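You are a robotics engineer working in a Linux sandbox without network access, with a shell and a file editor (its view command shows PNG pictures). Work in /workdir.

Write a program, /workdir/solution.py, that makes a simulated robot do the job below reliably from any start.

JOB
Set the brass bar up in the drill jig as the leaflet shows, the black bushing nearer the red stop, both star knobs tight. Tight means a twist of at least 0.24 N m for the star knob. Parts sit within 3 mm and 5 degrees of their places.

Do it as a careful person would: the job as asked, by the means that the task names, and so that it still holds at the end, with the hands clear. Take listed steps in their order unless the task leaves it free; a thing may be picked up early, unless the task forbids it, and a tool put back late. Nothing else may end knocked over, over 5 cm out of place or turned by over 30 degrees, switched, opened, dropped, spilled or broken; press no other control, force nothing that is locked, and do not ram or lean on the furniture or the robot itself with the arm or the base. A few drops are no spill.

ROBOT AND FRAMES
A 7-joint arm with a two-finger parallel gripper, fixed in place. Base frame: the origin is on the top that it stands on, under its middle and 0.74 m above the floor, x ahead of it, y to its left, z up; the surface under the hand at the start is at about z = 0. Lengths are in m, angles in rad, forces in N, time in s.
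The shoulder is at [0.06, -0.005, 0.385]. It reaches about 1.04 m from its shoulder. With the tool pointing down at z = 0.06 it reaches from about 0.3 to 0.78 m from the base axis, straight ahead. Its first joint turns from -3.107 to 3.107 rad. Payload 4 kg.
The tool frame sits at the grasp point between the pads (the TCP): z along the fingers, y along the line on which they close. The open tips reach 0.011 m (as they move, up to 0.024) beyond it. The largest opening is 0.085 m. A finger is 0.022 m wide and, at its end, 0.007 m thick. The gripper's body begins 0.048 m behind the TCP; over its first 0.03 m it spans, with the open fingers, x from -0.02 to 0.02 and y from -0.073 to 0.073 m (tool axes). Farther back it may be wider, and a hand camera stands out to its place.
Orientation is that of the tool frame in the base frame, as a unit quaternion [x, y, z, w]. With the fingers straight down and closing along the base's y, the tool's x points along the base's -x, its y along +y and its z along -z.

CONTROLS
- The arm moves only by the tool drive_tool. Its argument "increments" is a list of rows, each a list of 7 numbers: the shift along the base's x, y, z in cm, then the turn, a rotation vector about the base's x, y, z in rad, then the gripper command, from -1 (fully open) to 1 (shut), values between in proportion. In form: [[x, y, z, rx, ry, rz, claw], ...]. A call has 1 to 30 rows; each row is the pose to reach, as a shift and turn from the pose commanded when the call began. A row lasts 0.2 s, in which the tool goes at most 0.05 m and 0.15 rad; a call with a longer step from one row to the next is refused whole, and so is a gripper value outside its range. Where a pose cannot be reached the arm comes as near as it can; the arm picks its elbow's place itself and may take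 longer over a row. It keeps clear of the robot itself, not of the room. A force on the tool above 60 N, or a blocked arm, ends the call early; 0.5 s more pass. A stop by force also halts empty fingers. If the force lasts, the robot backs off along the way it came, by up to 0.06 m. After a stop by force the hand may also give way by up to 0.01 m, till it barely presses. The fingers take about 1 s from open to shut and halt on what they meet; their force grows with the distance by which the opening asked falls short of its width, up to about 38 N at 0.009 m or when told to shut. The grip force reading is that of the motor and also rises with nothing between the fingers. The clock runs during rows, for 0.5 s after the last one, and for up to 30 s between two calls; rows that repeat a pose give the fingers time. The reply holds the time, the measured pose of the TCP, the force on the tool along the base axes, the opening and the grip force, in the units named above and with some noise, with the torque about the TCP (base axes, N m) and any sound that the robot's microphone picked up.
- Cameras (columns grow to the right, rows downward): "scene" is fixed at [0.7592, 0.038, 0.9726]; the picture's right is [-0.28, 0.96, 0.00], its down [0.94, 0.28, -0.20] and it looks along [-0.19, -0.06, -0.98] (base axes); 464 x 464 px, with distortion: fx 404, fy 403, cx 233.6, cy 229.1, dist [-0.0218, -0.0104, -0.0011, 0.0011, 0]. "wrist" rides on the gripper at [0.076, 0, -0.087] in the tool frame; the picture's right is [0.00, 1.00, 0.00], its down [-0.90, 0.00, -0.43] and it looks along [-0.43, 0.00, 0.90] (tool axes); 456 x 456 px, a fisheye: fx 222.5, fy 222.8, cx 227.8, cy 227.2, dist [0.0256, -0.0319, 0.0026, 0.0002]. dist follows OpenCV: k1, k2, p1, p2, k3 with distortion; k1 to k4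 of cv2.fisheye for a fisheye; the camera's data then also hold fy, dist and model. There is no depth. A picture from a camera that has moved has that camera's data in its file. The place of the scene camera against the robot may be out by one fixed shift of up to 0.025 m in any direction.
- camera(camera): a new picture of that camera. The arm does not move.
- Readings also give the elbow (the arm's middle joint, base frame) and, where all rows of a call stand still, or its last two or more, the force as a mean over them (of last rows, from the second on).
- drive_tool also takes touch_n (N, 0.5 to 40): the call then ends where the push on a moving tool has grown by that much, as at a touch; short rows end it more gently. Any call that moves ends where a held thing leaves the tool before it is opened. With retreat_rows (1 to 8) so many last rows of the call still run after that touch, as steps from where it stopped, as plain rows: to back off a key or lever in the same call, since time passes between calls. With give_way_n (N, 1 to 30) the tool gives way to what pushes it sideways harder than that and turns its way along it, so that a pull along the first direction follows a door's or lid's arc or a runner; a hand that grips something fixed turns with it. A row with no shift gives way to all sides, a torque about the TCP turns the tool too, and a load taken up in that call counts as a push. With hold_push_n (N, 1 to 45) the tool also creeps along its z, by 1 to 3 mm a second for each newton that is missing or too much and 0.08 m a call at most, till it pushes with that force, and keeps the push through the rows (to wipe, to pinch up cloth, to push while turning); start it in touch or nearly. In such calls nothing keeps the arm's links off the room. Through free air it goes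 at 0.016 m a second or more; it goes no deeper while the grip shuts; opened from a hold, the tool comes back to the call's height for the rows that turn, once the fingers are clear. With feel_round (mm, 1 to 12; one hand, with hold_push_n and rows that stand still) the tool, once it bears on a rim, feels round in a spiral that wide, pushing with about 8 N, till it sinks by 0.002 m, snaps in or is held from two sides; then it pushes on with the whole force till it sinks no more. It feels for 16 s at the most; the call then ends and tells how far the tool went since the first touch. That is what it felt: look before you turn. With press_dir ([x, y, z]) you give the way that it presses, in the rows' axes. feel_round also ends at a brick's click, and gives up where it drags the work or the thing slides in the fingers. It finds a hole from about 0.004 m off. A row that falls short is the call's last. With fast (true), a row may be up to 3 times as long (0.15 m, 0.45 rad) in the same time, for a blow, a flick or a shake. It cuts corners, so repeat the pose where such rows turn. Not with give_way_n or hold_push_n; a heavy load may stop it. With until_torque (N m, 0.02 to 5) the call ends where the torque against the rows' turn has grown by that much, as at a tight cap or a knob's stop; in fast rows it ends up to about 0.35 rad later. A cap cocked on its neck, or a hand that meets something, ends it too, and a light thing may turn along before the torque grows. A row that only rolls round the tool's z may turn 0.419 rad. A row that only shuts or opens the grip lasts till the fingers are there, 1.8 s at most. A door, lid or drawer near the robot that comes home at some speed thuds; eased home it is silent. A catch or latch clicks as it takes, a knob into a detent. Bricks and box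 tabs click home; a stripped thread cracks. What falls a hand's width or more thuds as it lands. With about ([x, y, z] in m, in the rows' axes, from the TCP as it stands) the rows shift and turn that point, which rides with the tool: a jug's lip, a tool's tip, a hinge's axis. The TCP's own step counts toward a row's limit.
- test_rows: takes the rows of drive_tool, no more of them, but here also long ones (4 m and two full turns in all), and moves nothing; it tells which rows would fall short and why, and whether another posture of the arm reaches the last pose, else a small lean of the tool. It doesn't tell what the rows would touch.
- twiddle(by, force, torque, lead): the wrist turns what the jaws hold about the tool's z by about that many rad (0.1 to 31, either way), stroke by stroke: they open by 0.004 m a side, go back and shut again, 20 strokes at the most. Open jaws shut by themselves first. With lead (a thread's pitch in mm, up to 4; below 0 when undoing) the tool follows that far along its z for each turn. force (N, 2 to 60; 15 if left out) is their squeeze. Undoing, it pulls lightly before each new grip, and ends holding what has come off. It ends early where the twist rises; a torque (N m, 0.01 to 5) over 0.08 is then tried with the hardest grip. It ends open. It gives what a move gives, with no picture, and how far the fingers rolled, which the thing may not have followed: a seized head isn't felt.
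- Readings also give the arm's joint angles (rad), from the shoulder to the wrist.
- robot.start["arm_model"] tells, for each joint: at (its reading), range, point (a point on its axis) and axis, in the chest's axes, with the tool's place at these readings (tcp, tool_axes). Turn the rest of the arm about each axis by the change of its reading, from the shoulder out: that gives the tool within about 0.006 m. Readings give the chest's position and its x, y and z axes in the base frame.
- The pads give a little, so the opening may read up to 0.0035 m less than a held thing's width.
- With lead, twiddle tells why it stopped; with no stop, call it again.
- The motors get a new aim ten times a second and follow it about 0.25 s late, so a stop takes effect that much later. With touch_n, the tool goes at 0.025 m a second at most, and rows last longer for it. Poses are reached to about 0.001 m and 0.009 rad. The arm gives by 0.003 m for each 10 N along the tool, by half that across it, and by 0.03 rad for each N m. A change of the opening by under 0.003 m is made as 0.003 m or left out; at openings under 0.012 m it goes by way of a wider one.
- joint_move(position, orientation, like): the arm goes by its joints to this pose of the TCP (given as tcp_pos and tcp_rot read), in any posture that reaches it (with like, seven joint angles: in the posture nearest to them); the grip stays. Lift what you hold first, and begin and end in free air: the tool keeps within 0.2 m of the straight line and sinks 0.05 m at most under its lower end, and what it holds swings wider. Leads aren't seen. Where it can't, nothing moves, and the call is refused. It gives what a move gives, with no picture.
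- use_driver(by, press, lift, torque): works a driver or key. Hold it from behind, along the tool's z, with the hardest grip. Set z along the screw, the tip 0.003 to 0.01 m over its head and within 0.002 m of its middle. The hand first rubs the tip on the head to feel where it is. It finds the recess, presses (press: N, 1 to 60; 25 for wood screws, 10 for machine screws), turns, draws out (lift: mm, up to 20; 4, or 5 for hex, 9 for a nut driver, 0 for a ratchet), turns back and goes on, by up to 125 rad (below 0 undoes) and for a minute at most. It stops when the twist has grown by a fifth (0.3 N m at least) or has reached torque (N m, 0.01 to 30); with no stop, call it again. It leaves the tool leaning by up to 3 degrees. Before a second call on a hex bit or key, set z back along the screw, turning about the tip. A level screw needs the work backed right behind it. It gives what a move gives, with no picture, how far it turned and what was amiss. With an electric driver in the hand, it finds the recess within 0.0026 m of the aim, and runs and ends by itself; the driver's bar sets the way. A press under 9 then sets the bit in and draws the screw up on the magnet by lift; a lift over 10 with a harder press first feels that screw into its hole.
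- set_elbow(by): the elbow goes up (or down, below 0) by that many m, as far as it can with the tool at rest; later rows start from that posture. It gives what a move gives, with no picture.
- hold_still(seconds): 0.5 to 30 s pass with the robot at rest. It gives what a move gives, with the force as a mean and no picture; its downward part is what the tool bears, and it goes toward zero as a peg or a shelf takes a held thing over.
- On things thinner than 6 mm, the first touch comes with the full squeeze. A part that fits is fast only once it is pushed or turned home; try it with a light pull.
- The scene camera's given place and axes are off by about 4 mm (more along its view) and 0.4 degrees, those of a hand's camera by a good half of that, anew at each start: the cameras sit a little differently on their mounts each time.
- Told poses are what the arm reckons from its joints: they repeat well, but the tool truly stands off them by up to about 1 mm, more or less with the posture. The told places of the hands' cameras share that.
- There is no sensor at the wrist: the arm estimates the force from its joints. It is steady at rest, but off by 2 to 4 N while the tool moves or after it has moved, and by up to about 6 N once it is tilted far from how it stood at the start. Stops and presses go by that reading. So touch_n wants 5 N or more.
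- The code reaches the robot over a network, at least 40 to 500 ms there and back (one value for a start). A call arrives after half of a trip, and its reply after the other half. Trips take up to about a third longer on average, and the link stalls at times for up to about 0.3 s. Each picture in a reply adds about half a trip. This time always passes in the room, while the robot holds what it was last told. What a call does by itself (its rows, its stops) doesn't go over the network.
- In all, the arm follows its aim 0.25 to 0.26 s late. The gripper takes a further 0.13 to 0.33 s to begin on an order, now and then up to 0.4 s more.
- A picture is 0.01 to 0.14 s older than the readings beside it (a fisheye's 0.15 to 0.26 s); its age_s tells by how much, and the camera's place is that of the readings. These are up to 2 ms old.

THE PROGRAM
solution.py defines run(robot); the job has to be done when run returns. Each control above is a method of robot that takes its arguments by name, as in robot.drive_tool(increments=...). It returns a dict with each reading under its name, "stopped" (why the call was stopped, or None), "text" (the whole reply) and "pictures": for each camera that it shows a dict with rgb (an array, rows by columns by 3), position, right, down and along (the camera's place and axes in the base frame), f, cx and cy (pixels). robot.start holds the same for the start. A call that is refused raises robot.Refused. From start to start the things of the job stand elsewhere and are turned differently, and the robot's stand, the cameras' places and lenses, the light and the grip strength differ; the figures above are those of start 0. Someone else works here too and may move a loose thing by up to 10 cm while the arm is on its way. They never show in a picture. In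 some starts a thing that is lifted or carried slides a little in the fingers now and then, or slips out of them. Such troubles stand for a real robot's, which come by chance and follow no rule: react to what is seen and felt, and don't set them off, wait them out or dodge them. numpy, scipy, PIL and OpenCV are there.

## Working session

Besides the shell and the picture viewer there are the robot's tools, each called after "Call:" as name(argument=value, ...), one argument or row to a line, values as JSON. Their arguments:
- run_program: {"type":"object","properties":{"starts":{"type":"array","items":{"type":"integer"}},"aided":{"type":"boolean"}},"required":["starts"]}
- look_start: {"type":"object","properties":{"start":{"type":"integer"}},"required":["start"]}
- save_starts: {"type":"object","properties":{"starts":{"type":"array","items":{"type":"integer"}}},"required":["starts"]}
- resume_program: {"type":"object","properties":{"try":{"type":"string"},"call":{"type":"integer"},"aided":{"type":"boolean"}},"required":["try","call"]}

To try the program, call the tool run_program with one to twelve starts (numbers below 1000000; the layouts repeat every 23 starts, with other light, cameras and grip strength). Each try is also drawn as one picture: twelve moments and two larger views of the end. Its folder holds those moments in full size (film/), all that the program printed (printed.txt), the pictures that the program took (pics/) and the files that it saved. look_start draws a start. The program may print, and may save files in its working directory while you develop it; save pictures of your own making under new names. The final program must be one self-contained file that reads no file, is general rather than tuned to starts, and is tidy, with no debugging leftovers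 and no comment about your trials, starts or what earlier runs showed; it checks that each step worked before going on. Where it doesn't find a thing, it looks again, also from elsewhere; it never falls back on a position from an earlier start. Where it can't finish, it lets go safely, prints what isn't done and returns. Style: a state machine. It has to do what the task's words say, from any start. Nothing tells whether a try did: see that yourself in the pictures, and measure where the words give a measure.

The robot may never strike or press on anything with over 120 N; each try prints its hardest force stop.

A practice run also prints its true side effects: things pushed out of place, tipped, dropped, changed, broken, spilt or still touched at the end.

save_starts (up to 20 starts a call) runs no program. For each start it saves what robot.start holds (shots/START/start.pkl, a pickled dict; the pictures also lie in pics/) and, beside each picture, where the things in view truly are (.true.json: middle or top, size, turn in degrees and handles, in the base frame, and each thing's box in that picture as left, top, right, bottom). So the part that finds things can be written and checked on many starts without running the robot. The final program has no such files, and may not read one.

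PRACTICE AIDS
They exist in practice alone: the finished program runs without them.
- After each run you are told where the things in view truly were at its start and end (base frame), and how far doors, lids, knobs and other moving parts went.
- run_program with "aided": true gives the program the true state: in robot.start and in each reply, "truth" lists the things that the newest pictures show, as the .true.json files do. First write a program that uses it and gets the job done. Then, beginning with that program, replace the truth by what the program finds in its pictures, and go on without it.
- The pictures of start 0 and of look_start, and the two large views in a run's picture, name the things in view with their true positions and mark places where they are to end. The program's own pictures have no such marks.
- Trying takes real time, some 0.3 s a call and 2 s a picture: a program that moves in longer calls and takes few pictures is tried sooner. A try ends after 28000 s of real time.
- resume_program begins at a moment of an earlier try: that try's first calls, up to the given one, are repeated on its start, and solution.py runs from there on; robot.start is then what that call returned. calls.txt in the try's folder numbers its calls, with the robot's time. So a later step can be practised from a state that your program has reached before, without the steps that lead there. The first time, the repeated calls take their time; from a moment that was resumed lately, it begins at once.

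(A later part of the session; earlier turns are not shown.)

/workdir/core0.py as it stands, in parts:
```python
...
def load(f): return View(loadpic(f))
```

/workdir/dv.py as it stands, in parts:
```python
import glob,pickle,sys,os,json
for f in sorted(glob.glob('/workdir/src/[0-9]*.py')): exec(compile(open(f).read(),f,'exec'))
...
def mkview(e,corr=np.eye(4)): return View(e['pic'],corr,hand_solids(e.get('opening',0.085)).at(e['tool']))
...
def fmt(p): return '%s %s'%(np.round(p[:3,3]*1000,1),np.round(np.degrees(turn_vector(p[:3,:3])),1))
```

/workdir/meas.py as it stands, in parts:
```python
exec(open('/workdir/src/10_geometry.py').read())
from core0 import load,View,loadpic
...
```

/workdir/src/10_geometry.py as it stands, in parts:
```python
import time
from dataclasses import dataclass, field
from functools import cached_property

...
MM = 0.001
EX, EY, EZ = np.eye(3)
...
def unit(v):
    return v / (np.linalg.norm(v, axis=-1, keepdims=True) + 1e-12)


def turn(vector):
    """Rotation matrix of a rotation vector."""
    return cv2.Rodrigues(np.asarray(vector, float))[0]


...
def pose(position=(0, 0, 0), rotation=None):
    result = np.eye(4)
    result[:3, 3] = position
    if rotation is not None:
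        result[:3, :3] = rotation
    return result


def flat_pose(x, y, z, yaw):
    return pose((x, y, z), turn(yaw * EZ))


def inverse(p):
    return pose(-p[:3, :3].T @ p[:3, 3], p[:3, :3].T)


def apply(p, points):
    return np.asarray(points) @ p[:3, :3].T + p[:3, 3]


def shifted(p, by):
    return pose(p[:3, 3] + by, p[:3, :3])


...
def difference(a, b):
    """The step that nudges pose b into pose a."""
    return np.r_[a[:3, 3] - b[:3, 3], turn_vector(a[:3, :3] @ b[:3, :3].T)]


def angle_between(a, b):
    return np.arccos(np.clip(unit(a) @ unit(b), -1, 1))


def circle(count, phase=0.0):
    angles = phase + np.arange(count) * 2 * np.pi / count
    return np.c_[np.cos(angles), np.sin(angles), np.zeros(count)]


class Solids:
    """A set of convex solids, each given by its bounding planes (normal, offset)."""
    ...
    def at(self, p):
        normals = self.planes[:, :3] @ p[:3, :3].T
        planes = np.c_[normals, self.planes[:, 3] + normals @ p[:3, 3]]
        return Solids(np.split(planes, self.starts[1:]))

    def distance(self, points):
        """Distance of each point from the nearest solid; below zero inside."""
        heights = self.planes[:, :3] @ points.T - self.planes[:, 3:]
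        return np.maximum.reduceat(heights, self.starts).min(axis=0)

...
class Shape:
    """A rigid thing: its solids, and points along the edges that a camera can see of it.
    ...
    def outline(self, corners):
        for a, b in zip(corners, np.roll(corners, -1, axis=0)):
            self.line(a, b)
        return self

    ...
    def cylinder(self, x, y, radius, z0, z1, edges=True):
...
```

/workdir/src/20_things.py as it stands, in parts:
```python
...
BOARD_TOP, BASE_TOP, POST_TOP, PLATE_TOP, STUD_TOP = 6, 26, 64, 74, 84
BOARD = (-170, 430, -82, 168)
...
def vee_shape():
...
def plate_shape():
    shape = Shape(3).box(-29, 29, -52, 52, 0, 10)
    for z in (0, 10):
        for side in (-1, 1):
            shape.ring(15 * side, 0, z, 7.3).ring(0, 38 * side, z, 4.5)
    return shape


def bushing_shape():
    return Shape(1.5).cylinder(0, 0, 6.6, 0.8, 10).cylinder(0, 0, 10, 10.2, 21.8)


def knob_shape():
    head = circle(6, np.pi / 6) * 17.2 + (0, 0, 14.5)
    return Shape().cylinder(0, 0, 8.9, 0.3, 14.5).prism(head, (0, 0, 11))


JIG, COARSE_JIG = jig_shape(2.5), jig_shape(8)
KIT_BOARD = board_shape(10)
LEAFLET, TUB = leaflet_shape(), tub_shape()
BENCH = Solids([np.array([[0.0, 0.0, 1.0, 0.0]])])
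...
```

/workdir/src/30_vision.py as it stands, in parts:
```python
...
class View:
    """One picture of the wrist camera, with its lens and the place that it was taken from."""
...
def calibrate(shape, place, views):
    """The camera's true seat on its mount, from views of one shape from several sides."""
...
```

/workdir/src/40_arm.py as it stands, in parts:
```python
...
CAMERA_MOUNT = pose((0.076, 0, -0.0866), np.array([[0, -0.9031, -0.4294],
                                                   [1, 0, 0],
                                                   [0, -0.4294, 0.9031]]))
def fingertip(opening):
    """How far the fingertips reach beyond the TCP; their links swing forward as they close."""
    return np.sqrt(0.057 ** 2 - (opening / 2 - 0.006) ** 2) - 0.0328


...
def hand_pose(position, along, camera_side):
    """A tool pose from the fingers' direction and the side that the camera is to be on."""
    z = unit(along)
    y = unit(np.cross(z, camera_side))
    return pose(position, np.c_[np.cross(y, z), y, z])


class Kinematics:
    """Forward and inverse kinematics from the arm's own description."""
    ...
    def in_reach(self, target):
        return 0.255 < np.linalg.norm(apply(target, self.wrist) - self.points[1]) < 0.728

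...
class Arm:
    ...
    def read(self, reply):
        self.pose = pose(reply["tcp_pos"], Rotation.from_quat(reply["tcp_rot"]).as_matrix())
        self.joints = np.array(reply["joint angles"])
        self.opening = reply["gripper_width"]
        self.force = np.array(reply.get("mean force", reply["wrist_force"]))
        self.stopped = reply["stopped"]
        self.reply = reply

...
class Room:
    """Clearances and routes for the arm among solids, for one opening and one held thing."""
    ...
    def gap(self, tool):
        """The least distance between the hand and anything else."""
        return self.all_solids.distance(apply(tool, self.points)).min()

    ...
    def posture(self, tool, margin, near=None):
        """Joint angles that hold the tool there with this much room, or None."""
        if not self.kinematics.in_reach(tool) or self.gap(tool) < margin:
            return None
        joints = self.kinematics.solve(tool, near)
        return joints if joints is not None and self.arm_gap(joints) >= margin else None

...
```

View /workdir/v/a.png

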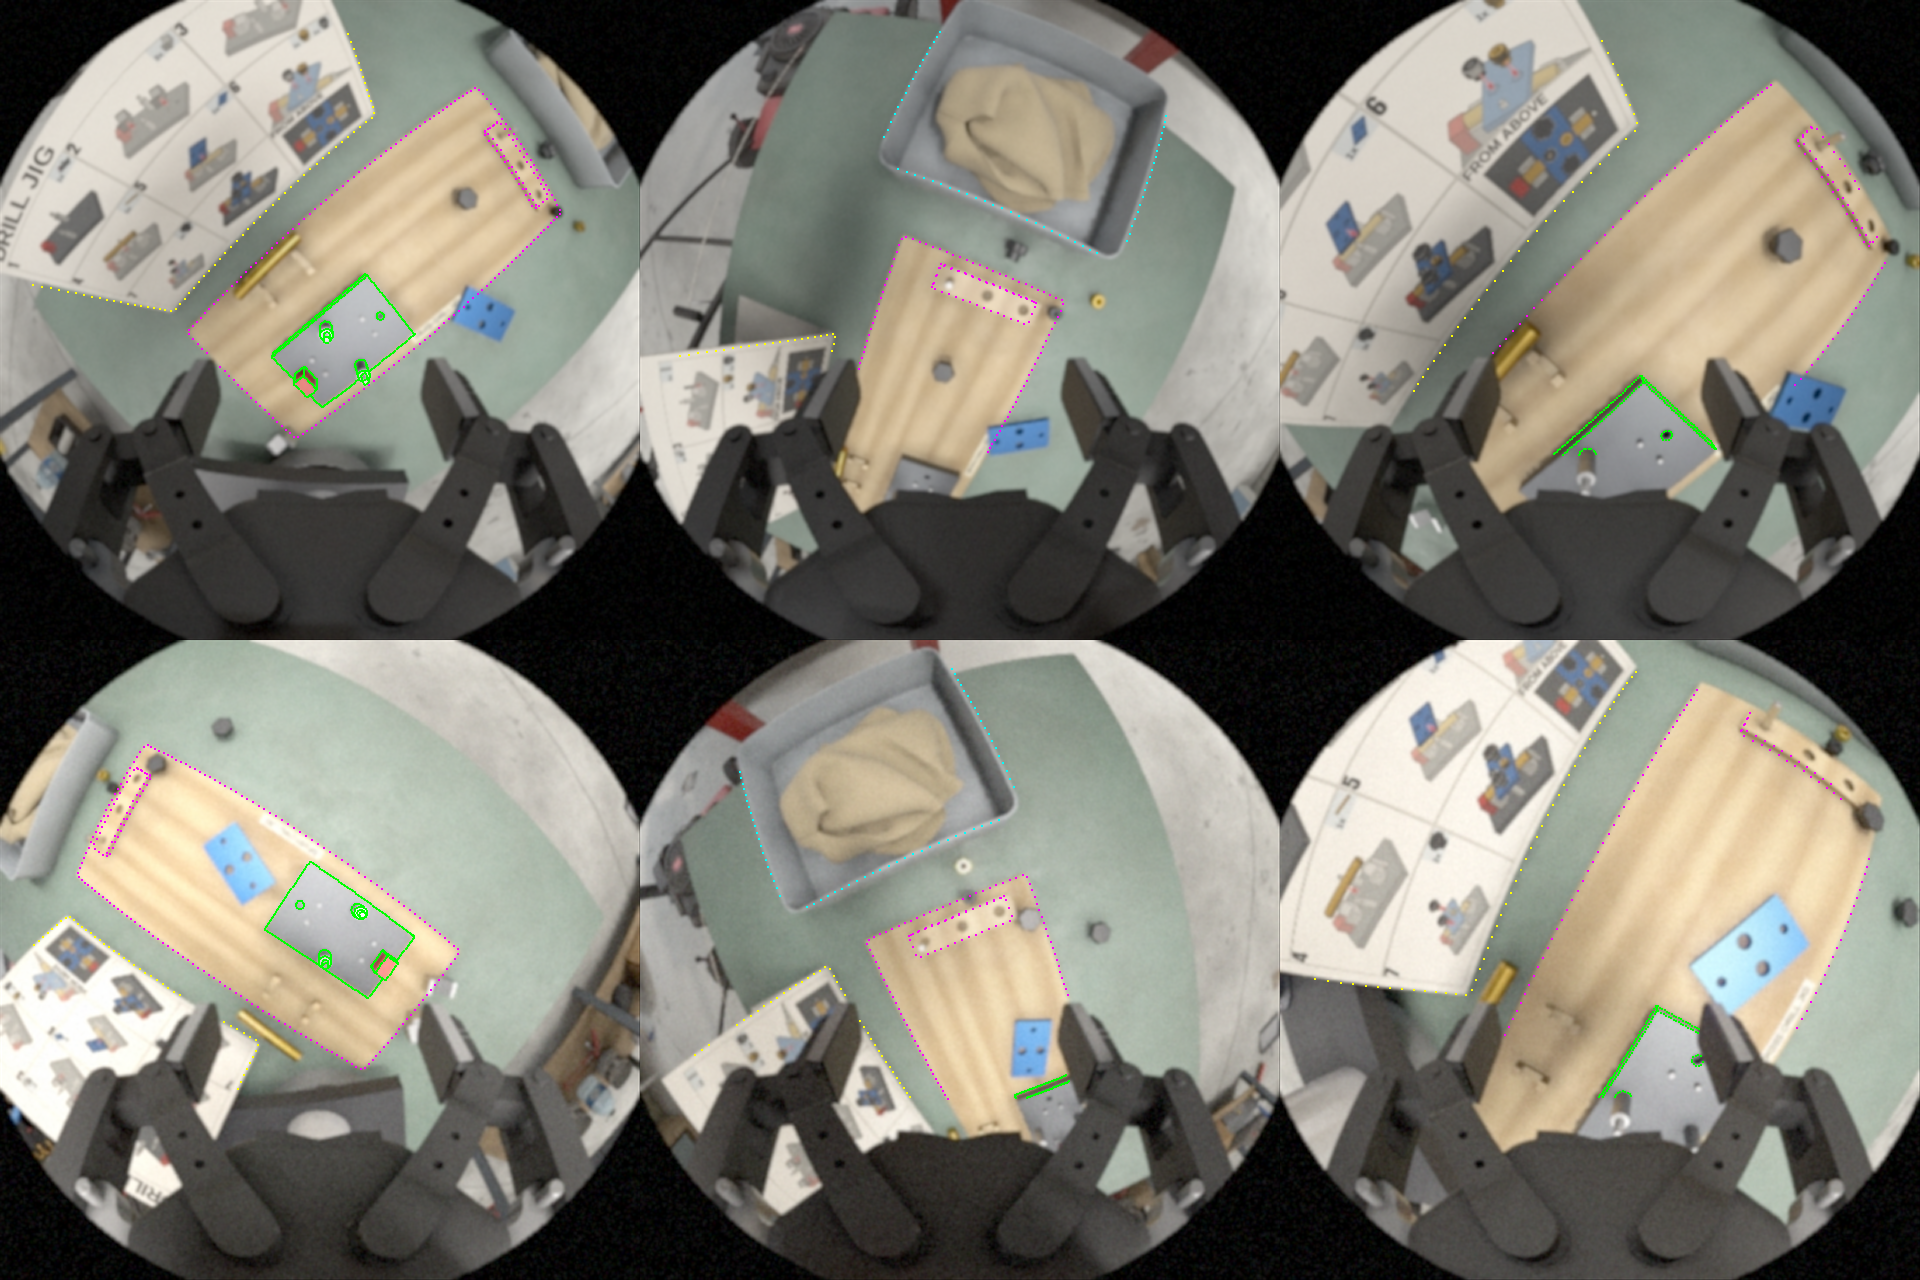

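```bash
cd /workdir; cat > t3.py <<'EOF'
from dv import *
d=pickle.load(open(f'runs/008_start4/data.pkl','rb')); L=d['log']
print(L[1]['keys'])
for e in L[:12]:
    v=mkview(e); print(difference(inverse(e['tool'])@v.told,CAMERA_MOUNT)*1000, difference(inverse(e.get('cmd',e['tool']))@v.told,CAMERA_MOUNT)*1000,e['pic']['age_s'])
for s in range(6):
    st=pickle.load(open(f'shots/{s}/start.pkl','rb')); T=pose(st['tcp_pos'],Rotation.from_quat(st['tcp_rot']).as_matrix())
    print(difference(inverse(T)@View(st['pictures']['wrist'],np.eye(4),None).told,CAMERA_MOUNT)*1000, st['pictures']['wrist']['position'],st['tcp_pos'],st['tcp_rot'])
EOF
python t3.py; head -30 runs/008_start4/calls.txt
```

```text
['stopped', 'text', 'taken', 'truth', 'pictures']
[ 0.5   0.8   0.1   1.02 -1.66  0.86] [ 0.5   0.8   0.1   1.02 -1.66  0.86] 0.181
[-0.67 -0.95  0.01 -1.59 -1.28  0.82] [-1.08 -0.48  0.21 -0.03 -2.69  1.29] 0.181
[-1.11 -0.32 -0.13 -0.1   0.19  0.29] [-0.73  0.41  0.48  4.98 -0.38 -0.38] 0.187
[-1.1  -0.16  0.01  0.23 -1.    0.61] [-1.29 -0.79 -0.5  -2.33  3.93 -3.24] 0.196
[-1.02 -0.3   0.24  0.47  0.33  0.65] [-1.22 -0.45  0.19 -0.65  2.03 -1.11] 0.187
[ 0.23 -0.63  0.37 -0.31 -1.13 -0.1 ] [ 0.1   0.09  0.25  4.22 -0.89  6.57] 0.196
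[ 0.14 -1.09  0.27 -1.63 -1.76  0.71] [-0.29 -1.43 -0.11 -1.46 -3.84 -1.53] 0.212
[ 0.34 -0.18  0.44 -0.93 -1.76  1.  ] [-0.17 -0.74  0.68 -5.02 -0.19  2.41] 0.194
[ 0.09 -0.37  0.35 -1.56 -1.46  1.92] [-0.11 -0.36  0.18 -1.11  0.5   3.11] 0.181
[-0.81 -0.67  0.14 -1.88  0.04  0.09] [-0.47 -0.87  0.13 -1.16 -0.66  0.73] 0.188
[-0.69 -0.69  0.26 -1.53 -1.11 -0.06] [-0.73 -1.37 -0.03 -4.48 -0.79  2.5 ] 0.207
[-1.51 -0.43 -0.13 -1.07  1.52  0.31] [-1.46 -0.87 -0.28 -3.86  1.76  0.79] 0.202
[ 0.5  -0.35  0.2   1.5   0.    1.39] [ 0.44 -0.18  0.43] [0.5122, -0.1818, 0.3438] [-0.001, 1.0, 0.0, 0.0]
[ 0.63  0.43 -0.05 -2.02 -0.55 -2.  ] [ 0.38 -0.29  0.43] [0.4585, -0.2923, 0.3445] [0.0, 1.0, -0.001, 0.001]
[ 0.2   0.6   0.    2.1  -1.97 -0.47] [ 0.51 -0.05  0.37] [0.5855, -0.0466, 0.2856] [0.0, 1.0, 0.0, 0.0]
[-1.3   0.45  0.2  -0.08 -1.66 -0.7 ] [0.37 0.21 0.43] [0.4484, 0.2101, 0.3422] [0.001, 1.0, 0.0, 0.0]
[ 0.5   0.8   0.1   1.02 -1.66  0.86] [ 0.35 -0.37  0.37] [0.4255, -0.3672, 0.2865] [0.0, 1.0, 0.0, 0.0]
[ 0.3   0.35 -0.3   1.14  0.45  0.69] [0.35 0.34 0.37] [0.4271, 0.3358, 0.2859] [-0.001, 1.0, 0.0, 0.0]
1 7.6 s joint_move
2 7.6 s camera
3 11.1 s joint_move
4 11.1 s camera
5 15.5 s joint_move
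6 15.6 s camera
7 17.6 s joint_move
8 17.6 s camera
9 19.7 s joint_move
10 27.4 s joint_move
11 27.4 s camera
12 32.9 s joint_move
13 33.0 s camera
14 37.1 s joint_move
15 37.2 s camera
16 39.2 s joint_move
17 39.3 s camera
18 45.8 s joint_move
19 45.9 s camera
20 52.0 s joint_move
21 52.0 s camera
22 58.0 s joint_move
23 58.1 s camera
24 59.8 s joint_move
25 59.9 s camera
26 63.6 s joint_move
27 67.7 s joint_move
28 69.2 s joint_move
29 69.3 s camera
30 78.9 s joint_move
```

```bash
cd /workdir; cat > t3.py <<'EOF'
from dv import *
for S in (4,5):
  d=pickle.load(open(f'runs/008_start{S}/data.pkl','rb')); L=d['log']
  K=Kinematics(d['start'])
  for mode in('told','tool'):
    E=[e for e in L if len(mkview(e).outline(JIG,d['J'])[0])>300]; V=[mkview(e) for e in E]
    if mode=='tool':
        for v,e in zip(V,E): v.told=e['tool']@CAMERA_MOUNT
    corr,J=calibrate(JIG,d['J'],V); print(mode,fmt(corr),'| J',fmt(inverse(d['J'])@J))
    R=[]
    for v in V:
        v.pose=v.told@corr; p,s=fit(JIG,J,[v],spreads=WIDE_FIT); R.append(difference(p,J)*1000)
    print(np.array(R).round(1).T)
  print(np.array([difference(inverse(e['tool'])@mkview(e).told,CAMERA_MOUNT)[:3]*1000 for e in L]).T.round(1))
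  print(np.array([(mkview(e).told[:3,3]-(e['tool']@CAMERA_MOUNT)[:3,3])*1000 for e in L]).T.round(1))
  print(np.array([e['q'][6] for e in L]).round(1))
EOF
python t3.py
```

```text
told [ 0.3  1.6 -2.8] [-0.2  0.   0. ] | J [-0.9  0.3 -1.3] [0.2 0.  0.1]
[[ 0.4  0.4 -0.2  0.   0.2 -0.7]
 [ 0.5 -0.3  0.  -0.  -0.   1.6]
 [ 0.4  0.5  0.1  0.6  0.2 -2.1]
 [ 8.  -1.1  2.  -2.2  5.1 -0.1]
 [-7.8 -2.3 -1.3  5.5 -8.9  5.6]
 [ 0.5 -1.6 -2.   0.1  3.   2. ]]
tool [ 0.1  2.2 -3.5] [-0.3  0.1  0.1] | J [ 0.  -0.  -0.2] [0.1 0.  0. ]
[[  0.4   0.4  -0.2   0.2   0.1  -0.8]
 [  0.5  -0.3  -0.1  -0.   -0.1   1.9]
 [  0.2   0.3   0.1   0.6   0.2  -2. ]
 [  8.4  -1.9   1.6  -2.    6.1   0.6]
 [ -8.6  -1.7   0.4   3.6 -10.1   5.2]
 [  0.9  -1.4  -1.2  -0.7   3.3   1.5]]
[[ 0.5 -0.7 -1.1 -1.1 -1.   0.2  0.1  0.3  0.1 -0.8 -0.7 -1.5 -1.2 -1.1  0.7 -0.8 -1.1  0.1 -1.2 -0.6 -0.9 -0.9 -1.2 -0.6 -0.3 -1.6  0.7 -0.1 -1.2]
 [ 0.8 -1.  -0.3 -0.2 -0.3 -0.6 -1.1 -0.2 -0.4 -0.7 -0.7 -0.4 -0.4 -0.7  0.6 -0.7  0.3 -1.1 -0.3 -1.1  0.4 -1.   0.5 -0.9  1.4 -0.6 -0.  -0.6  0.2]
 [ 0.1  0.  -0.1  0.   0.2  0.4  0.3  0.4  0.3  0.1  0.3 -0.1 -0.1 -0.1 -0.2  0.1  0.1 -0.2  0.3  0.1 -0.1  0.2  0.2  0.   0.4  0.1 -0.1 -0.1  0. ]]
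[[-0.5 -0.7 -0.9 -0.8 -0.7 -0.6 -0.4 -0.3 -0.4 -0.7 -0.8 -0.8 -0.9 -1.2 -0.3 -1.  -0.7 -0.9 -0.9 -0.8 -0.5 -1.  -0.7 -0.6 -0.8 -1.1 -0.6 -0.4 -0.6]
 [ 0.8  0.9  0.7  0.8  0.8  0.4  1.   0.4  0.2  0.7  0.5  1.3  0.9  0.5  0.9  0.4  0.9  0.6  0.9  1.   0.9  0.8  1.2  0.8  1.2  1.2  0.3  0.5  1. ]
 [-0.1 -0.1 -0.1 -0.   0.  -0.3 -0.3 -0.3 -0.2 -0.4 -0.4 -0.3 -0.3  0.2  0.1 -0.1 -0.   0.2 -0.3 -0.1  0.1 -0.1 -0.2 -0.  -0.4 -0.6 -0.1  0.1  0. ]]
[-2.3  0.   0.  -0.5 -0.3  2.1  0.6  1.7  2.   0.   1.8  0.  -0.  -0.7  1.6  0.8 -0.7  0.7 -0.7  0.7 -0.7  0.8 -0.8  0.8 -1.5 -0.3  2.8  0.8 -0.7]
told [ 1.   0.7 -6.6] [-0.  -0.1 -0. ] | J [-0.7  0.5 -0.3] [-0.3  0.2  0.1]
[[ 0.4  0.  -0.4  0.3 -0.5  0.1  0.3  0.2]
 [-0.  -0.  -0.2 -0.2  0.1  1.6  0.5 -0.1]
 [ 0.6  0.4 -0.1  0.7  0.4 -1.4 -0.6 -0.3]
 [ 3.2 -2.4  0.   4.6  7.7  4.3  3.6 -2.7]
 [-7.3 -0.8 -2.4 -0.   4.8  0.6  2.2  0.3]
 [ 2.   0.3 -0.2 -2.  -4.5 -0.1  0.9 -1.2]]
tool [ 1.1  1.  -6.9] [-0.1 -0.2  0. ] | J [ 0.  -0.   0.2] [-0.2  0.2 -0.1]
[[ 0.6  0.1 -0.3  0.1 -0.4  0.1  0.3  0.1]
 [-0.  -0.  -0.  -0.   0.   1.2  0.4 -0.2]
 [ 0.8  0.5 -0.2  0.5  0.3 -1.5 -0.2 -0.3]
 [ 1.3 -1.6 -0.6  4.1  4.8  2.8  2.9 -2.1]
 [-7.3 -2.3 -2.8  0.4  3.   1.7  1.8  2.4]
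 [ 1.7 -1.4 -0.4 -0.2 -2.5  0.7  1.  -0.8]]
[[ 0.3 -1.3 -0.5 -0.5 -0.7 -0.7 -0.6 -1.  -0.8 -0.5 -1.3 -0.9 -0.7 -1.  -0.1 -0.9 -0.3 -0.7 -1.2  0.3 -1.1 -0.8 -0.6  0.2 -0.9 -1.  -0.7 -0.7 -0.7]
 [ 0.4  0.2 -0.2  0.4  0.3 -0.6 -0.5 -0.3  0.1 -0.6 -0.1  0.1 -0.  -0.2  0.7 -0.3  1.2 -0.1  0.2 -0.  -0.4  0.3 -0.5  0.7 -0.8 -0.5  0.4 -0.4  0.5]
 [-0.3  0.   0.4 -0.1  0.  -0.3 -0.  -0.3  0.2 -0.5 -0.5 -0.7 -0.1 -0.2 -0.3 -0.4 -0.3 -0.3 -0.1  0.1 -0.1 -0.3  0.1  0.1  0.   0.2 -0.2  0.1  0.4]]
[[-0.3 -1.3 -0.5 -0.2 -0.7 -0.9 -0.6 -1.1 -0.8 -0.7 -1.3 -1.1 -0.7 -1.  -0.7 -1.  -1.1 -0.3 -1.1 -0.3 -0.9 -0.8 -0.6 -0.7 -1.1 -0.9 -0.8 -0.8 -0.8]
 [ 0.4  0.  -0.   0.6  0.2 -0.1 -0.4  0.2 -0.1 -0.5  0.2 -0.2 -0.3  0.3  0.1 -0.3  0.5 -0.7  0.2  0.1 -0.6  0.3 -0.3  0.1 -0.5 -0.6  0.  -0.3  0.1]
 [ 0.3 -0.3 -0.5  0.1  0.1  0.1  0.  -0.  -0.4  0.4  0.1  0.4 -0.1  0.2  0.3  0.2  0.3  0.4  0.2  0.1  0.2  0.3 -0.1 -0.1 -0.3 -0.2  0.3 -0.1 -0.4]]
[ 2.3  0.  -0.  -1.5 -0.3  1.6  1.5  1.8  1.6  2.   0.  -0.  -0.   0.7 -0.7  2.  -0.4  0.7 -0.7  2.7  0.8 -0.7  0.7 -2.3  1.1  0.8 -0.7  0.8 -0.7]
```

```bash
cd /workdir; python - <<'EOF'
s=open('src/10_geometry.py').read()
s=s.replace('''    def distance(self, points):''','''    def grown(self, by):
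        return Solids([solid + (0, 0, 0, by) for solid in self.solids])

    def distance(self, points):''')
s=s.replace("from dataclasses import dataclass, field\n","from dataclasses import dataclass\n").replace("import time\n","")
open('src/10_geometry.py','w').write(s)
s=open('dv.py').read().replace("import glob,","import time,glob,"); open('dv.py','w').write(s)
EOF
cat > src/25_kinds.py <<'EOF'


def spins(count):
    return [flat_pose(0, 0, 0, 2 * np.pi * i / count) for i in range(count)]


@dataclass
class Hold:
    """Two opposite faces or lines of a part that the pads can pinch. Sizes are in mm."""
    width: float
    middle: tuple           # of the touched patch, half way between the pads
    half_size: tuple        # of that patch: across and along the part's z
    yaw: float = 0.0        # 0 closes along the part's y
    cost: float = 0.0


@dataclass(eq=False)
class Kind:
    """A sort of part. Its z axis points up when it is in its seat, or runs along the bar."""
    name: str
    shape: Shape
    symmetries: list        # the turns that leave it looking the same
    holds: list
    leans: list             # the rotation vectors in degrees at which it can rest on a top

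    @cached_property
    def middle(self):
        return (self.shape.corners.min(axis=0) + self.shape.corners.max(axis=0)) / 2

    @cached_property
    def radius(self):
        return np.linalg.norm(self.shape.corners - self.middle, axis=1).max()

    @cached_property
    def skin(self):
        """Some points that cover its outside."""
        return np.vstack([self.shape.corners, self.shape.points[::5]])

    @property
    def is_round(self):
        return len(self.symmetries) >= 24

    def resting(self, rotation):
        """Its pose with this rotation, lying on z = 0 with its middle over the origin."""
        x, y, _ = rotation @ self.middle
        return pose((-x, -y, -(self.shape.corners @ rotation[2]).min()), rotation)

    @cached_property
    def rests(self):
        return [self.resting(turn(np.radians(lean))) for lean in self.leans]

    def nearest_twin(self, place, wanted):
        """Of the poses that look the same as the place, the one turned least from the wanted."""
        twins = [place @ symmetry for symmetry in self.symmetries]
        twin = max(twins, key=lambda p: np.sum(p[:3, :3] * wanted[:3, :3]))
        if self.is_round:
            twin = twin @ flat_pose(0, 0, 0, difference(wanted, twin)[3:] @ twin[:3, 2])
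        return twin

    def offset(self, place, wanted):
        """How far its middle is from where it is wanted, and by what angle it is turned."""
        twin = self.nearest_twin(place, wanted)
        return (np.linalg.norm(apply(twin, self.middle) - apply(wanted, self.middle)),
                np.linalg.norm(difference(twin, wanted)[3:]))


def rod_symmetries(length):
    flip = pose((0, 0, length * MM), turn(np.pi * EY))
    return spins(24) + [spin @ flip for spin in spins(24)]


UPRIGHT, LYING, UPSIDE_DOWN = (0, 0, 0), (0, 90, 0), (0, 180, 0)
VEE = Kind("vee block", vee_shape(), spins(2),
           [Hold(44, (0, 0, 18), (12, 12)), Hold(24, (0, 0, 11), (20, 8), np.pi / 2, 0.3)],
           [UPRIGHT, LYING, (90, 0, 0), UPSIDE_DOWN])
PIN = Kind("stop pin", Shape(1.5).cylinder(0, 0, 5, 0, 56), rod_symmetries(56),
           [Hold(10, (0, 0, 46), (0, 10))], [UPRIGHT, LYING])
BAR = Kind("brass bar", Shape(2.5).cylinder(0, 0, 10, 0, 120), rod_symmetries(120),
           [Hold(20, (0, 0, 60), (0, 11)), Hold(20, (0, 0, 80), (0, 11), 0, 0.4)], [LYING])
PLATE = Kind("bushing plate", plate_shape(), spins(2),
             [Hold(58, (0, 0, 5), (11, 5), np.pi / 2)], [UPRIGHT])
BLACK_BUSHING, GOLD_BUSHING = (
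    Kind(f"{colour} drill bushing", bushing_shape(), spins(24), [Hold(20, (0, 0, 16), (0, 6))],
         [UPRIGHT, LYING, (0, 72, 0), UPSIDE_DOWN]) for colour in ("black", "gold"))
KNOB = Kind("star knob", knob_shape(), spins(6),
            [Hold(31, (0, 0, 20), (0, 6), np.pi / 2), Hold(33, (0, 0, 20), (0, 6), 0, 0.3)],
            [UPRIGHT, LYING, (90, 0, 0), (0, 63, 0), (63, 0, 0), UPSIDE_DOWN])


@dataclass(eq=False)
class Seat:
    """Where a part belongs in the jig's frame, and how far it goes down to get there."""
    name: str
    kind: Kind
    place: np.ndarray
    depth: float


def seat(name, kind, position, depth, lean=UPRIGHT):
    return Seat(name, kind, pose(np.array(position) * MM, turn(np.radians(lean))), depth * MM)


SEATS = [
    seat("vee block by the red stop", VEE, (-44, 0, BASE_TOP), 7),
    seat("vee block by the pin", VEE, (44, 0, BASE_TOP), 7),
    seat("stop pin", PIN, (66.5, 0, BASE_TOP - 16), 16),
    seat("brass bar", BAR, (-60, 0, POST_TOP - 10), 24, LYING),
    seat("bushing plate", PLATE, (0, 0, POST_TOP), STUD_TOP - POST_TOP),
    seat("black bushing", BLACK_BUSHING, (-15, 0, POST_TOP), 10),
    seat("gold bushing", GOLD_BUSHING, (15, 0, POST_TOP), 10),
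    seat("first star knob", KNOB, (0, 38, PLATE_TOP), STUD_TOP - PLATE_TOP),
    seat("second star knob", KNOB, (0, -38, PLATE_TOP), STUD_TOP - PLATE_TOP),
]


@dataclass(eq=False)
class Part:
    kind: Kind
    place: np.ndarray       # in the base frame, as last seen
    seat: Seat = None

    @property
    def middle(self):
        return apply(self.place, self.kind.middle)

    @property
    def body(self):
        return self.kind.shape.body.at(self.place)
EOF
cat > src/50_plan.py <<'EOF'


# ---------------------------------------------------------------- planning views and grasps

APPROACH = 0.045        # length of the straight move down to a part
LEAST_GAP = 1 * MM
PAD_HALF_WIDTH, PAD_LENGTH = 11, 24


def tool_tilt(tool):
    return angle_between(tool[:3, 2], -EZ)


def wrist_roll(tool):
    """The angle from the direction away from the arm's base to the camera's side of the hand."""
    outward = unit(apply(tool, (0, 0, -0.3)) * (1, 1, 0))
    return np.arctan2(-tool[:3, 1] @ outward, tool[:3, 1] @ np.cross(EZ, outward))


def vantages(target, distance, earlier, tool_now):
    """Tool poses that show the target from another side than the earlier eyes, the best first."""
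    outward = unit(target * (1, 1, 0))
    leans = [np.zeros(3)] + [tilt * axis for tilt in (0.3, 0.6) for axis in circle(6)]
    sights = unit(np.array([(0, 0.1, 1), (0.45, -0.1, 1), (-0.45, -0.1, 1), (0, -0.45, 1)]))
    options = []
    for side in circle(12, np.arctan2(outward[1], outward[0])):
        for lean in leans:
            level = hand_pose(np.zeros(3), -EZ, side)
            tool = pose(rotation=turn(lean) @ level[:3, :3])
            camera = tool @ CAMERA_MOUNT
            effort = 0.12 * abs(wrist_roll(shifted(tool, target)) - wrist_roll(tool_now))
            effort += 0.3 * angle_between(tool[:3, 2], tool_now[:3, 2]) + 0.2 * tool_tilt(tool)
            for back in -sights @ camera[:3, :3].T:
                cost = effort + 3 * (angle_between(back, EZ) - 0.45) ** 2
                cost += sum(3 * max(0, 0.75 - angle_between(back, eye - target)) for eye in earlier)
                options += [(cost + 1.5 * (far - 1), tool, target + far * distance * back - camera[:3, 3])
                            for far in (1, 1.25, 1.55, 2)]
    options.sort(key=lambda option: option[0])
    return (shifted(tool, position) for _, tool, position in options)


@dataclass(eq=False)
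class Grip:
    """A way to hold a part: the tool's pose in the part's frame."""
    tool: np.ndarray
    width: float
    cost: float


def grips(kind):
    """The ways to pinch a kind of part, leaving out those that its symmetries give."""
    found = []
    for hold in kind.holds:
        frame = flat_pose(*np.array(hold.middle) * MM, hold.yaw)
        across, along = (np.linspace(-half, half, 9) for half in hold.half_size)
        patch = np.stack(np.meshgrid(across, [0], along), axis=-1).reshape(-1, 3)
        for pitch in np.radians(np.arange(-180, 180, 10)):
            rotation = turn(pitch * EY) @ np.diag([-1.0, 1.0, -1.0])
            touched = patch @ rotation
            for aside in (0, -5, 5):
                for reach in (9, 6.5, 4.5, 3.5, 2, 0.5, -1, -3):
                    share = np.mean((np.abs(touched[:, 0] - aside) < PAD_HALF_WIDTH + 0.1)
                                    & (touched[:, 2] < reach) & (touched[:, 2] > reach - PAD_LENGTH))
                    if share < 0.4 or reach < 3 and np.ptp(touched[:, 2]) < 3:
                        continue
                    tcp = np.array([aside * MM, 0, reach * MM - fingertip(hold.width * MM)])
                    cost = hold.cost + 2 * (1 - share) ** 2 + 0.06 * abs(aside) + 0.02 * (9 - reach)
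                    found.append(Grip(frame @ pose(rotation @ tcp, rotation), hold.width * MM, cost))
    return found


@dataclass
class Landing:
    """The hand at a part that is taken or left, with the way there."""
    tool: np.ndarray
    opening: float
    hover: np.ndarray
    cost: float
    joints: np.ndarray = None       # at the hover


class GraspPlanner:
    """Chooses one grip that works both where a part lies and where it is to go."""

    def __init__(self, kinematics, solids):
        self.kinematics, self.solids = kinematics, solids
        self.rooms = {}

    def room(self, opening):
        if opening not in self.rooms:
            self.rooms[opening] = Room(self.kinematics, self.solids, opening)
        return self.rooms[opening]

    def landing(self, tool, width, rise, ways):
        """A landing at this tool pose if the hand has room there and on one of the ways."""
        if not self.kinematics.in_reach(tool) or self.room(width).gap(tool) < LEAST_GAP:
            return None
        for spare, penalty in ((0.018, 0), (0.010, 0.15), (0.006, 0.4)):
            room = self.room(width + spare)
            if room.gap(tool) < LEAST_GAP:
                continue
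            for way in ways:
                gaps = [room.gap(shifted(tool, way * up)) for up in np.linspace(0.005, rise, 4)]
                hover = shifted(tool, way * rise)
                if min(gaps) >= 2 * MM and self.kinematics.in_reach(hover):
                    squeeze = 0.15 * max(0, 5 - min(gaps) / MM) + 0.03 * max(0, 20 - gaps[-1] / MM)
                    return Landing(tool, width + spare, hover, penalty + squeeze)
        return None

    def is_reachable(self, landing):
        room = self.room(landing.opening)
        landing.joints = room.posture(landing.hover, 2 * MM)
        return (landing.joints is not None
                and room.posture(landing.tool, LEAST_GAP, landing.joints) is not None)

    def options(self, place, symmetries, grip, roll, steepest):
        """The tool poses of one grip on a part at that place, with a first guess at their cost."""
        tools = place @ np.array(symmetries) @ grip.tool
        upright = (tools[:, 2, 2] < -np.cos(steepest)) & (np.abs(tools[:, 2, 1]) < 0.5)
        return [(0.8 * tool_tilt(tool) ** 2 + 3 * tool[2, 1] ** 2 + 0.05 * abs(wrist_roll(tool) - roll), tool)
                for tool in tools[upright] if self.kinematics.in_reach(tool)]

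    def best_landing(self, options, width, rise, ways):
        """The cheapest of these tool poses that the arm can reach, with its whole cost."""
        best = None
        for cost, tool in sorted(options, key=lambda option: option[0]):
            if best and cost >= best.cost:
                break
            landing = self.landing(tool, width, rise, ways(tool))
            if landing and (not best or cost + landing.cost < best.cost) and self.is_reachable(landing):
                landing.cost += cost
                best = landing
        return best

    def leaving(self, kind, grip, goal, rise, roll, steepest):
        """The best landing that leaves a held part at the goal."""
        options = self.options(goal, kind.symmetries, grip, roll, steepest)
        return self.best_landing(options, grip.width, rise, lambda tool: [EZ])

    def plan(self, part, goals, rise, roll, steepest):
        """The cheapest (taking, leaving, grip) that brings the part to one of the goals."""
        kind, ranked = part.kind, []
        for grip in GRIPS[kind]:
            takes = self.options(part.place, kind.symmetries, grip, roll, 1.15)
            for goal in goals if takes else []:
                leaves = self.options(goal, kind.symmetries, grip, roll, steepest)
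                if leaves:
                    least = grip.cost + min(o[0] for o in takes) + min(o[0] for o in leaves)
                    ranked.append((least, grip, takes, goal))
        best, best_cost, takings = None, 6.0, {}
        for least, grip, takes, goal in sorted(ranked, key=lambda entry: entry[0]):
            if least >= best_cost - 0.2:
                break
            if grip not in takings:
                takings[grip] = self.best_landing(takes, grip.width, APPROACH,
                                                  lambda tool: [-tool[:3, 2], EZ])
            taking = takings[grip]
            leaving = taking and self.leaving(kind, grip, goal, rise, wrist_roll(taking.tool), steepest)
            if leaving and grip.cost + taking.cost + leaving.cost < best_cost:
                best, best_cost = (taking, leaving, grip), grip.cost + taking.cost + leaving.cost
        return best, best_cost


GRIPS = {kind: grips(kind) for kind in {seat.kind for seat in SEATS}}
EOF
cat > t4.py <<'EOF'
from dv import *
KINDS={s.kind.name:s.kind for s in SEATS}
def truth(S):
    T={}
    for f in glob.glob(f'shots/{S}/pics/*.true.json'):
        d=json.load(open(f)); d=d['things'] if isinstance(d,dict) else d
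        for t in d:
            if 'centre' in t: T[(t['name'],tuple(t['centre']))]=t
    return list(T.values())
if __name__=='__main__':
    print({k.name:len(g) for k,g in GRIPS.items()})
    print(truth(4)[:3])
    for S in range(23):
        T=truth(S); j=[t for t in T if t['name']=='jig base']
        print(S,len(T),sum(t['name'] in KINDS for t in T),j and (j[0]['centre'],j[0]['yaw']))
EOF
python t4.py
```

```text
{'vee block': 1040, 'brass bar': 1380, 'black drill bushing': 666, 'stop pin': 694, 'bushing plate': 684, 'star knob': 1332, 'gold drill bushing': 666}
[{'name': 'vee block', 'centre': [0.207, 0.222, 0.015], 'size': [0.024, 0.044, 0.03], 'yaw': 6.0, 'tilt': 0, 'foot_top_z': [0.0, 0.03], 'box': [199, 145, 209, 161]}, {'name': 'vee block', 'centre': [0.135, 0.067, 0.019], 'size': [0.024, 0.044, 0.03], 'yaw': 39.0, 'tilt': 11, 'foot_top_z': [0.0, 0.038], 'box': [163, 173, 177, 189]}, {'name': 'stop pin', 'centre': [0.647, -0.237, 0.034], 'size': [0.01, 0.01, 0.056], 'yaw': -45.0, 'tilt': 0, 'foot_top_z': [0.006, 0.062], 'box': [323, 268, 328, 282]}]
0 11 9 ([0.441, -0.044, 0.045], 45.0)
1 10 9 ([0.405, -0.08, 0.045], 45.0)
2 11 9 ([0.405, -0.08, 0.045], 45.0)
3 11 9 ([0.343, 0.28, 0.045], 90.0)
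4 10 9 []
5 14 9 []
6 13 9 []
7 11 9 ([0.23, -0.343, 0.045], 0.0)
8 11 9 ([0.441, -0.044, 0.045], 45.0)
9 11 9 ([0.441, -0.045, 0.045], 45.0)
10 12 9 ([0.28, -0.343, 0.045], 0.0)
11 13 9 []
12 13 9 []
13 12 9 ([0.28, -0.343, 0.045], 0.0)
14 12 9 ([0.28, -0.243, 0.045], 0.0)
15 11 9 ([0.441, -0.045, 0.045], 45.0)
16 12 9 ([0.37, 0.026, 0.045], 45.0)
17 13 9 []
18 12 9 []
19 11 9 ([0.28, -0.343, 0.045], 0.0)
20 12 9 ([0.309, -0.016, 0.045], -45.0)
21 11 9 ([0.441, -0.044, 0.045], 45.0)
22 11 9 ([0.405, -0.009, 0.045], 45.0)
```

```bash
cd /workdir; cat > tw.py <<'EOF'
from dv import *
KINDS={s.kind.name:s.kind for s in SEATS}
def truth(S):
    T={}
    for s in (S,S+23,S+46):
      for f in glob.glob(f'shots/{s}/pics/*.true.json'):
        d=json.load(open(f)); d=d['things'] if isinstance(d,dict) else d
        for t in d:
            if 'centre' in t and (s==S or t['name'] not in KINDS): T[(t['name'],tuple(t['centre']))]=t
    return list(T.values())
def jig_of(T):
    pin=[t for t in T if t['name']=='stop pin'][0]
    return flat_pose(*pin['centre'][:2],0,np.radians(pin['yaw']))@pose((-.395,-.083,0))
def place_of(t,J):
    k=KINDS[t['name']]; c=np.array(t['centre']); R=turn(np.radians(t['yaw'])*EZ)
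    if t['tilt']>40: R=R@turn(np.radians(t['tilt'])*EX)
    elif t['tilt']>1:
        x,y,_=apply(inverse(J),c)/MM; d=np.abs([x-BOARD[0],x-BOARD[1],y-BOARD[2],y-BOARD[3]]); out=J[:3,:3]@[-EX,EX,-EY,EY][d.argmin()]
        if k is BAR: out=R[:,0]*np.sign(R[:,0]@out)
        R=turn(np.radians(t['tilt'])*np.cross(EZ,out))@R
    if k is BAR: R=R@turn(np.pi/2*EY)
    return pose(c-R@k.middle,R)
def furniture(T,J):
    S=BENCH+(JIG.body+KIT_BOARD.body).at(J); d={t['name']:t for t in T}
    t=d.get('drill jig leaflet')
    if t: S=S+LEAFLET.body.at(flat_pose(*t['centre'][:2],0,np.radians(t['yaw']))).grown(0.008)
    return S+TUB.body.at(J@pose((.635,.063,0))).grown(0.005)
EOF
cat > t5.py <<'EOF'
from tw import *
for S in map(int,sys.argv[1:]):
    T=truth(S); J=jig_of(T); F=furniture(T,J); K=Kinematics(pickle.load(open(f'shots/{S}/start.pkl','rb')))
    parts=[Part(KINDS[t['name']],place_of(t,J)) for t in T if t['name'] in KINDS]; out=[]
    for s in SEATS:
        p=[p for p in parts if p.kind is s.kind and not p.seat][0]
        W=F
        for o in parts:
            if o is not p: W=W+(o.body if o.seat else o.body.grown(0.002))
        t=time.time(); G=GraspPlanner(K,W); b,c=G.plan(p,[J@s.place],s.depth+0.008,0,0.02 if s.kind is KNOB else 0.65); tag=''
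        if not b:
            tag='S'; b,c=G.plan(p,[J@flat_pose(.2,.03,.006,0)@y@s.kind.rests[0] for y in spins(1 if s.kind.is_round else 6)],0.02,0,1.15)
        out.append('%s%s %s(%.0f)'%(tag,s.kind.name[:3],'%.1f/%.0f/%.0f'%(c,np.degrees(tool_tilt(b[0].tool)),np.degrees(tool_tilt(b[1].tool))) if b else 'NONE',time.time()-t))
        p.seat=s; p.place=J@s.place
    print(S,' '.join(out),flush=True)
EOF
export OMP_NUM_THREADS=1 OPENBLAS_NUM_THREADS=1; (timeout 550 python t5.py $(seq 0 11) > /tmp/o1 & timeout 550 python t5.py $(seq 12 22) > /tmp/o2; wait); cat /tmp/o1 /tmp/o2
```

```text
0 vee 0.6/17/10(1) vee 0.3/10/10(0) sto 0.4/0/0(14) bra 0.9/10/10(44) bus 0.2/0/0(1) bla 0.2/0/0(4) gol 0.4/0/0(5) sta 0.1/0/0(1) sta 0.0/0/0(1)
1 vee 0.4/10/10(1) vee 0.6/20/20(1) sto 0.4/0/0(14) bra 0.9/11/10(35) bus 0.3/0/0(1) bla 0.2/0/0(3) gol 0.4/0/0(4) Ssta 0.4/20/20(3) sta 0.0/0/0(1)
2 vee 0.4/10/10(0) vee 0.5/20/20(0) sto 0.4/0/0(11) bra 1.6/18/10(33) bus 0.3/0/0(0) bla 0.6/0/0(9) gol 0.4/0/0(4) Ssta 0.2/20/20(3) sta 1.4/63/0(0)
3 vee 0.4/10/10(0) vee 0.3/10/10(0) sto 0.4/0/0(8) bra 0.9/10/10(21) bus 0.3/5/0(0) bla 0.2/0/0(3) gol 0.6/10/10(6) sta 0.0/0/0(1) sta 0.1/0/0(1)
4 vee 0.7/20/20(1) Svee 2.4/59/60(3) sto 0.4/0/0(9) bra 0.9/10/10(17) bus 0.4/7/10(1) bla 0.4/10/10(9) gol 0.6/10/10(11) Ssta 1.1/40/50(2) Ssta 0.0/0/0(6)
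5 vee 0.4/10/10(0) vee 0.4/19/10(0) sto 0.4/0/0(14) bra 2.1/25/20(14) bus 0.3/0/0(1) bla 0.2/0/0(4) gol 0.7/10/10(15) Ssta 0.0/0/0(11) sta 0.0/0/0(1)
6 vee 0.4/10/10(1) vee 0.4/10/10(1) sto 0.4/0/0(14) bra 0.9/10/10(33) bus 0.3/5/0(0) bla 0.2/0/0(3) gol 0.4/0/0(3) Ssta 1.1/3/60(1) Ssta 0.4/20/20(3)
7 vee 0.4/10/10(0) vee 0.3/10/10(0) sto 0.4/0/0(6) bra 0.9/10/10(19) bus 0.2/0/0(1) bla 0.2/0/0(4) gol 0.7/10/10(6) sta 0.0/0/0(0) sta 0.0/0/0(0)
8 vee 0.4/10/10(0) vee 0.3/10/10(0) sto 0.4/0/0(8) bra 0.9/10/10(31) bus 0.3/5/0(0) bla 0.2/0/0(3) gol 0.4/0/0(5) sta 0.0/0/0(1) Ssta 0.1/10/10(5)
12 vee 0.5/10/10(1) vee 0.3/10/10(1) sto 0.4/0/0(16) bra 0.9/10/10(38) bus 0.3/0/0(0) bla 0.2/0/0(4) gol 0.4/0/0(5) sta 0.1/0/0(1) sta 0.0/0/0(1)
13 vee 0.7/20/20(0) vee 0.4/13/10(0) sto 0.4/0/0(9) bra 0.9/10/10(23) bus 0.3/0/0(0) bla 0.2/0/0(2) gol 0.7/10/10(5) sta 0.0/0/0(1) sta 0.0/0/0(1)
14 vee 0.8/21/10(0) Svee 2.1/50/50(9) sto 0.4/0/0(12) bra 0.9/10/10(31) bus 0.3/0/0(0) bla 0.2/0/0(3) gol 0.4/0/0(5) sta 0.0/0/0(1) sta 0.1/0/0(1)
15 vee 0.5/11/10(0) vee 0.3/10/10(0) sto 0.4/0/0(11) bra 0.9/10/10(30) bus 0.3/0/0(0) bla 0.5/10/10(7) gol 0.4/0/0(6) Ssta 0.3/20/20(4) sta 0.3/0/0(1)
16 vee 0.4/7/10(0) vee 0.5/20/20(0) sto 0.4/0/0(13) bra 0.9/10/10(38) bus 0.3/5/0(1) Sbla 1.7/30/60(3) gol 0.4/0/0(4) sta 0.0/0/0(1) sta 1.2/0/0(5)
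17 vee 0.4/10/10(0) vee 0.3/10/10(0) sto 0.4/0/0(11) bra 1.1/18/10(20) bus 0.3/4/0(1) bla 0.2/0/0(4) gol 0.5/0/0(7) sta 0.0/0/0(1) Ssta 0.1/10/10(3)
18 vee 0.4/10/10(0) vee 0.3/10/10(0) sto 0.4/0/0(12) bra 1.6/18/10(40) bus 0.2/0/0(1) bla 0.5/10/10(7) gol 0.9/20/20(9) sta 0.0/0/0(1) sta 0.0/0/0(1)
19 vee 0.5/10/10(0) vee 0.3/10/10(0) sto 0.4/0/0(7) bra 1.3/10/10(22) bus 0.3/0/0(0) bla 0.2/0/0(3) gol 0.9/20/20(7) sta 0.1/0/0(0) sta 0.0/0/0(0)
20 vee 0.7/20/20(1) Svee NONE(2) sto 0.4/0/0(14) bra 0.9/10/10(26) bus 0.5/10/10(1) bla 0.5/10/10(5) gol 0.6/10/10(9) sta 0.4/0/0(2) Ssta 0.0/0/0(6)
```

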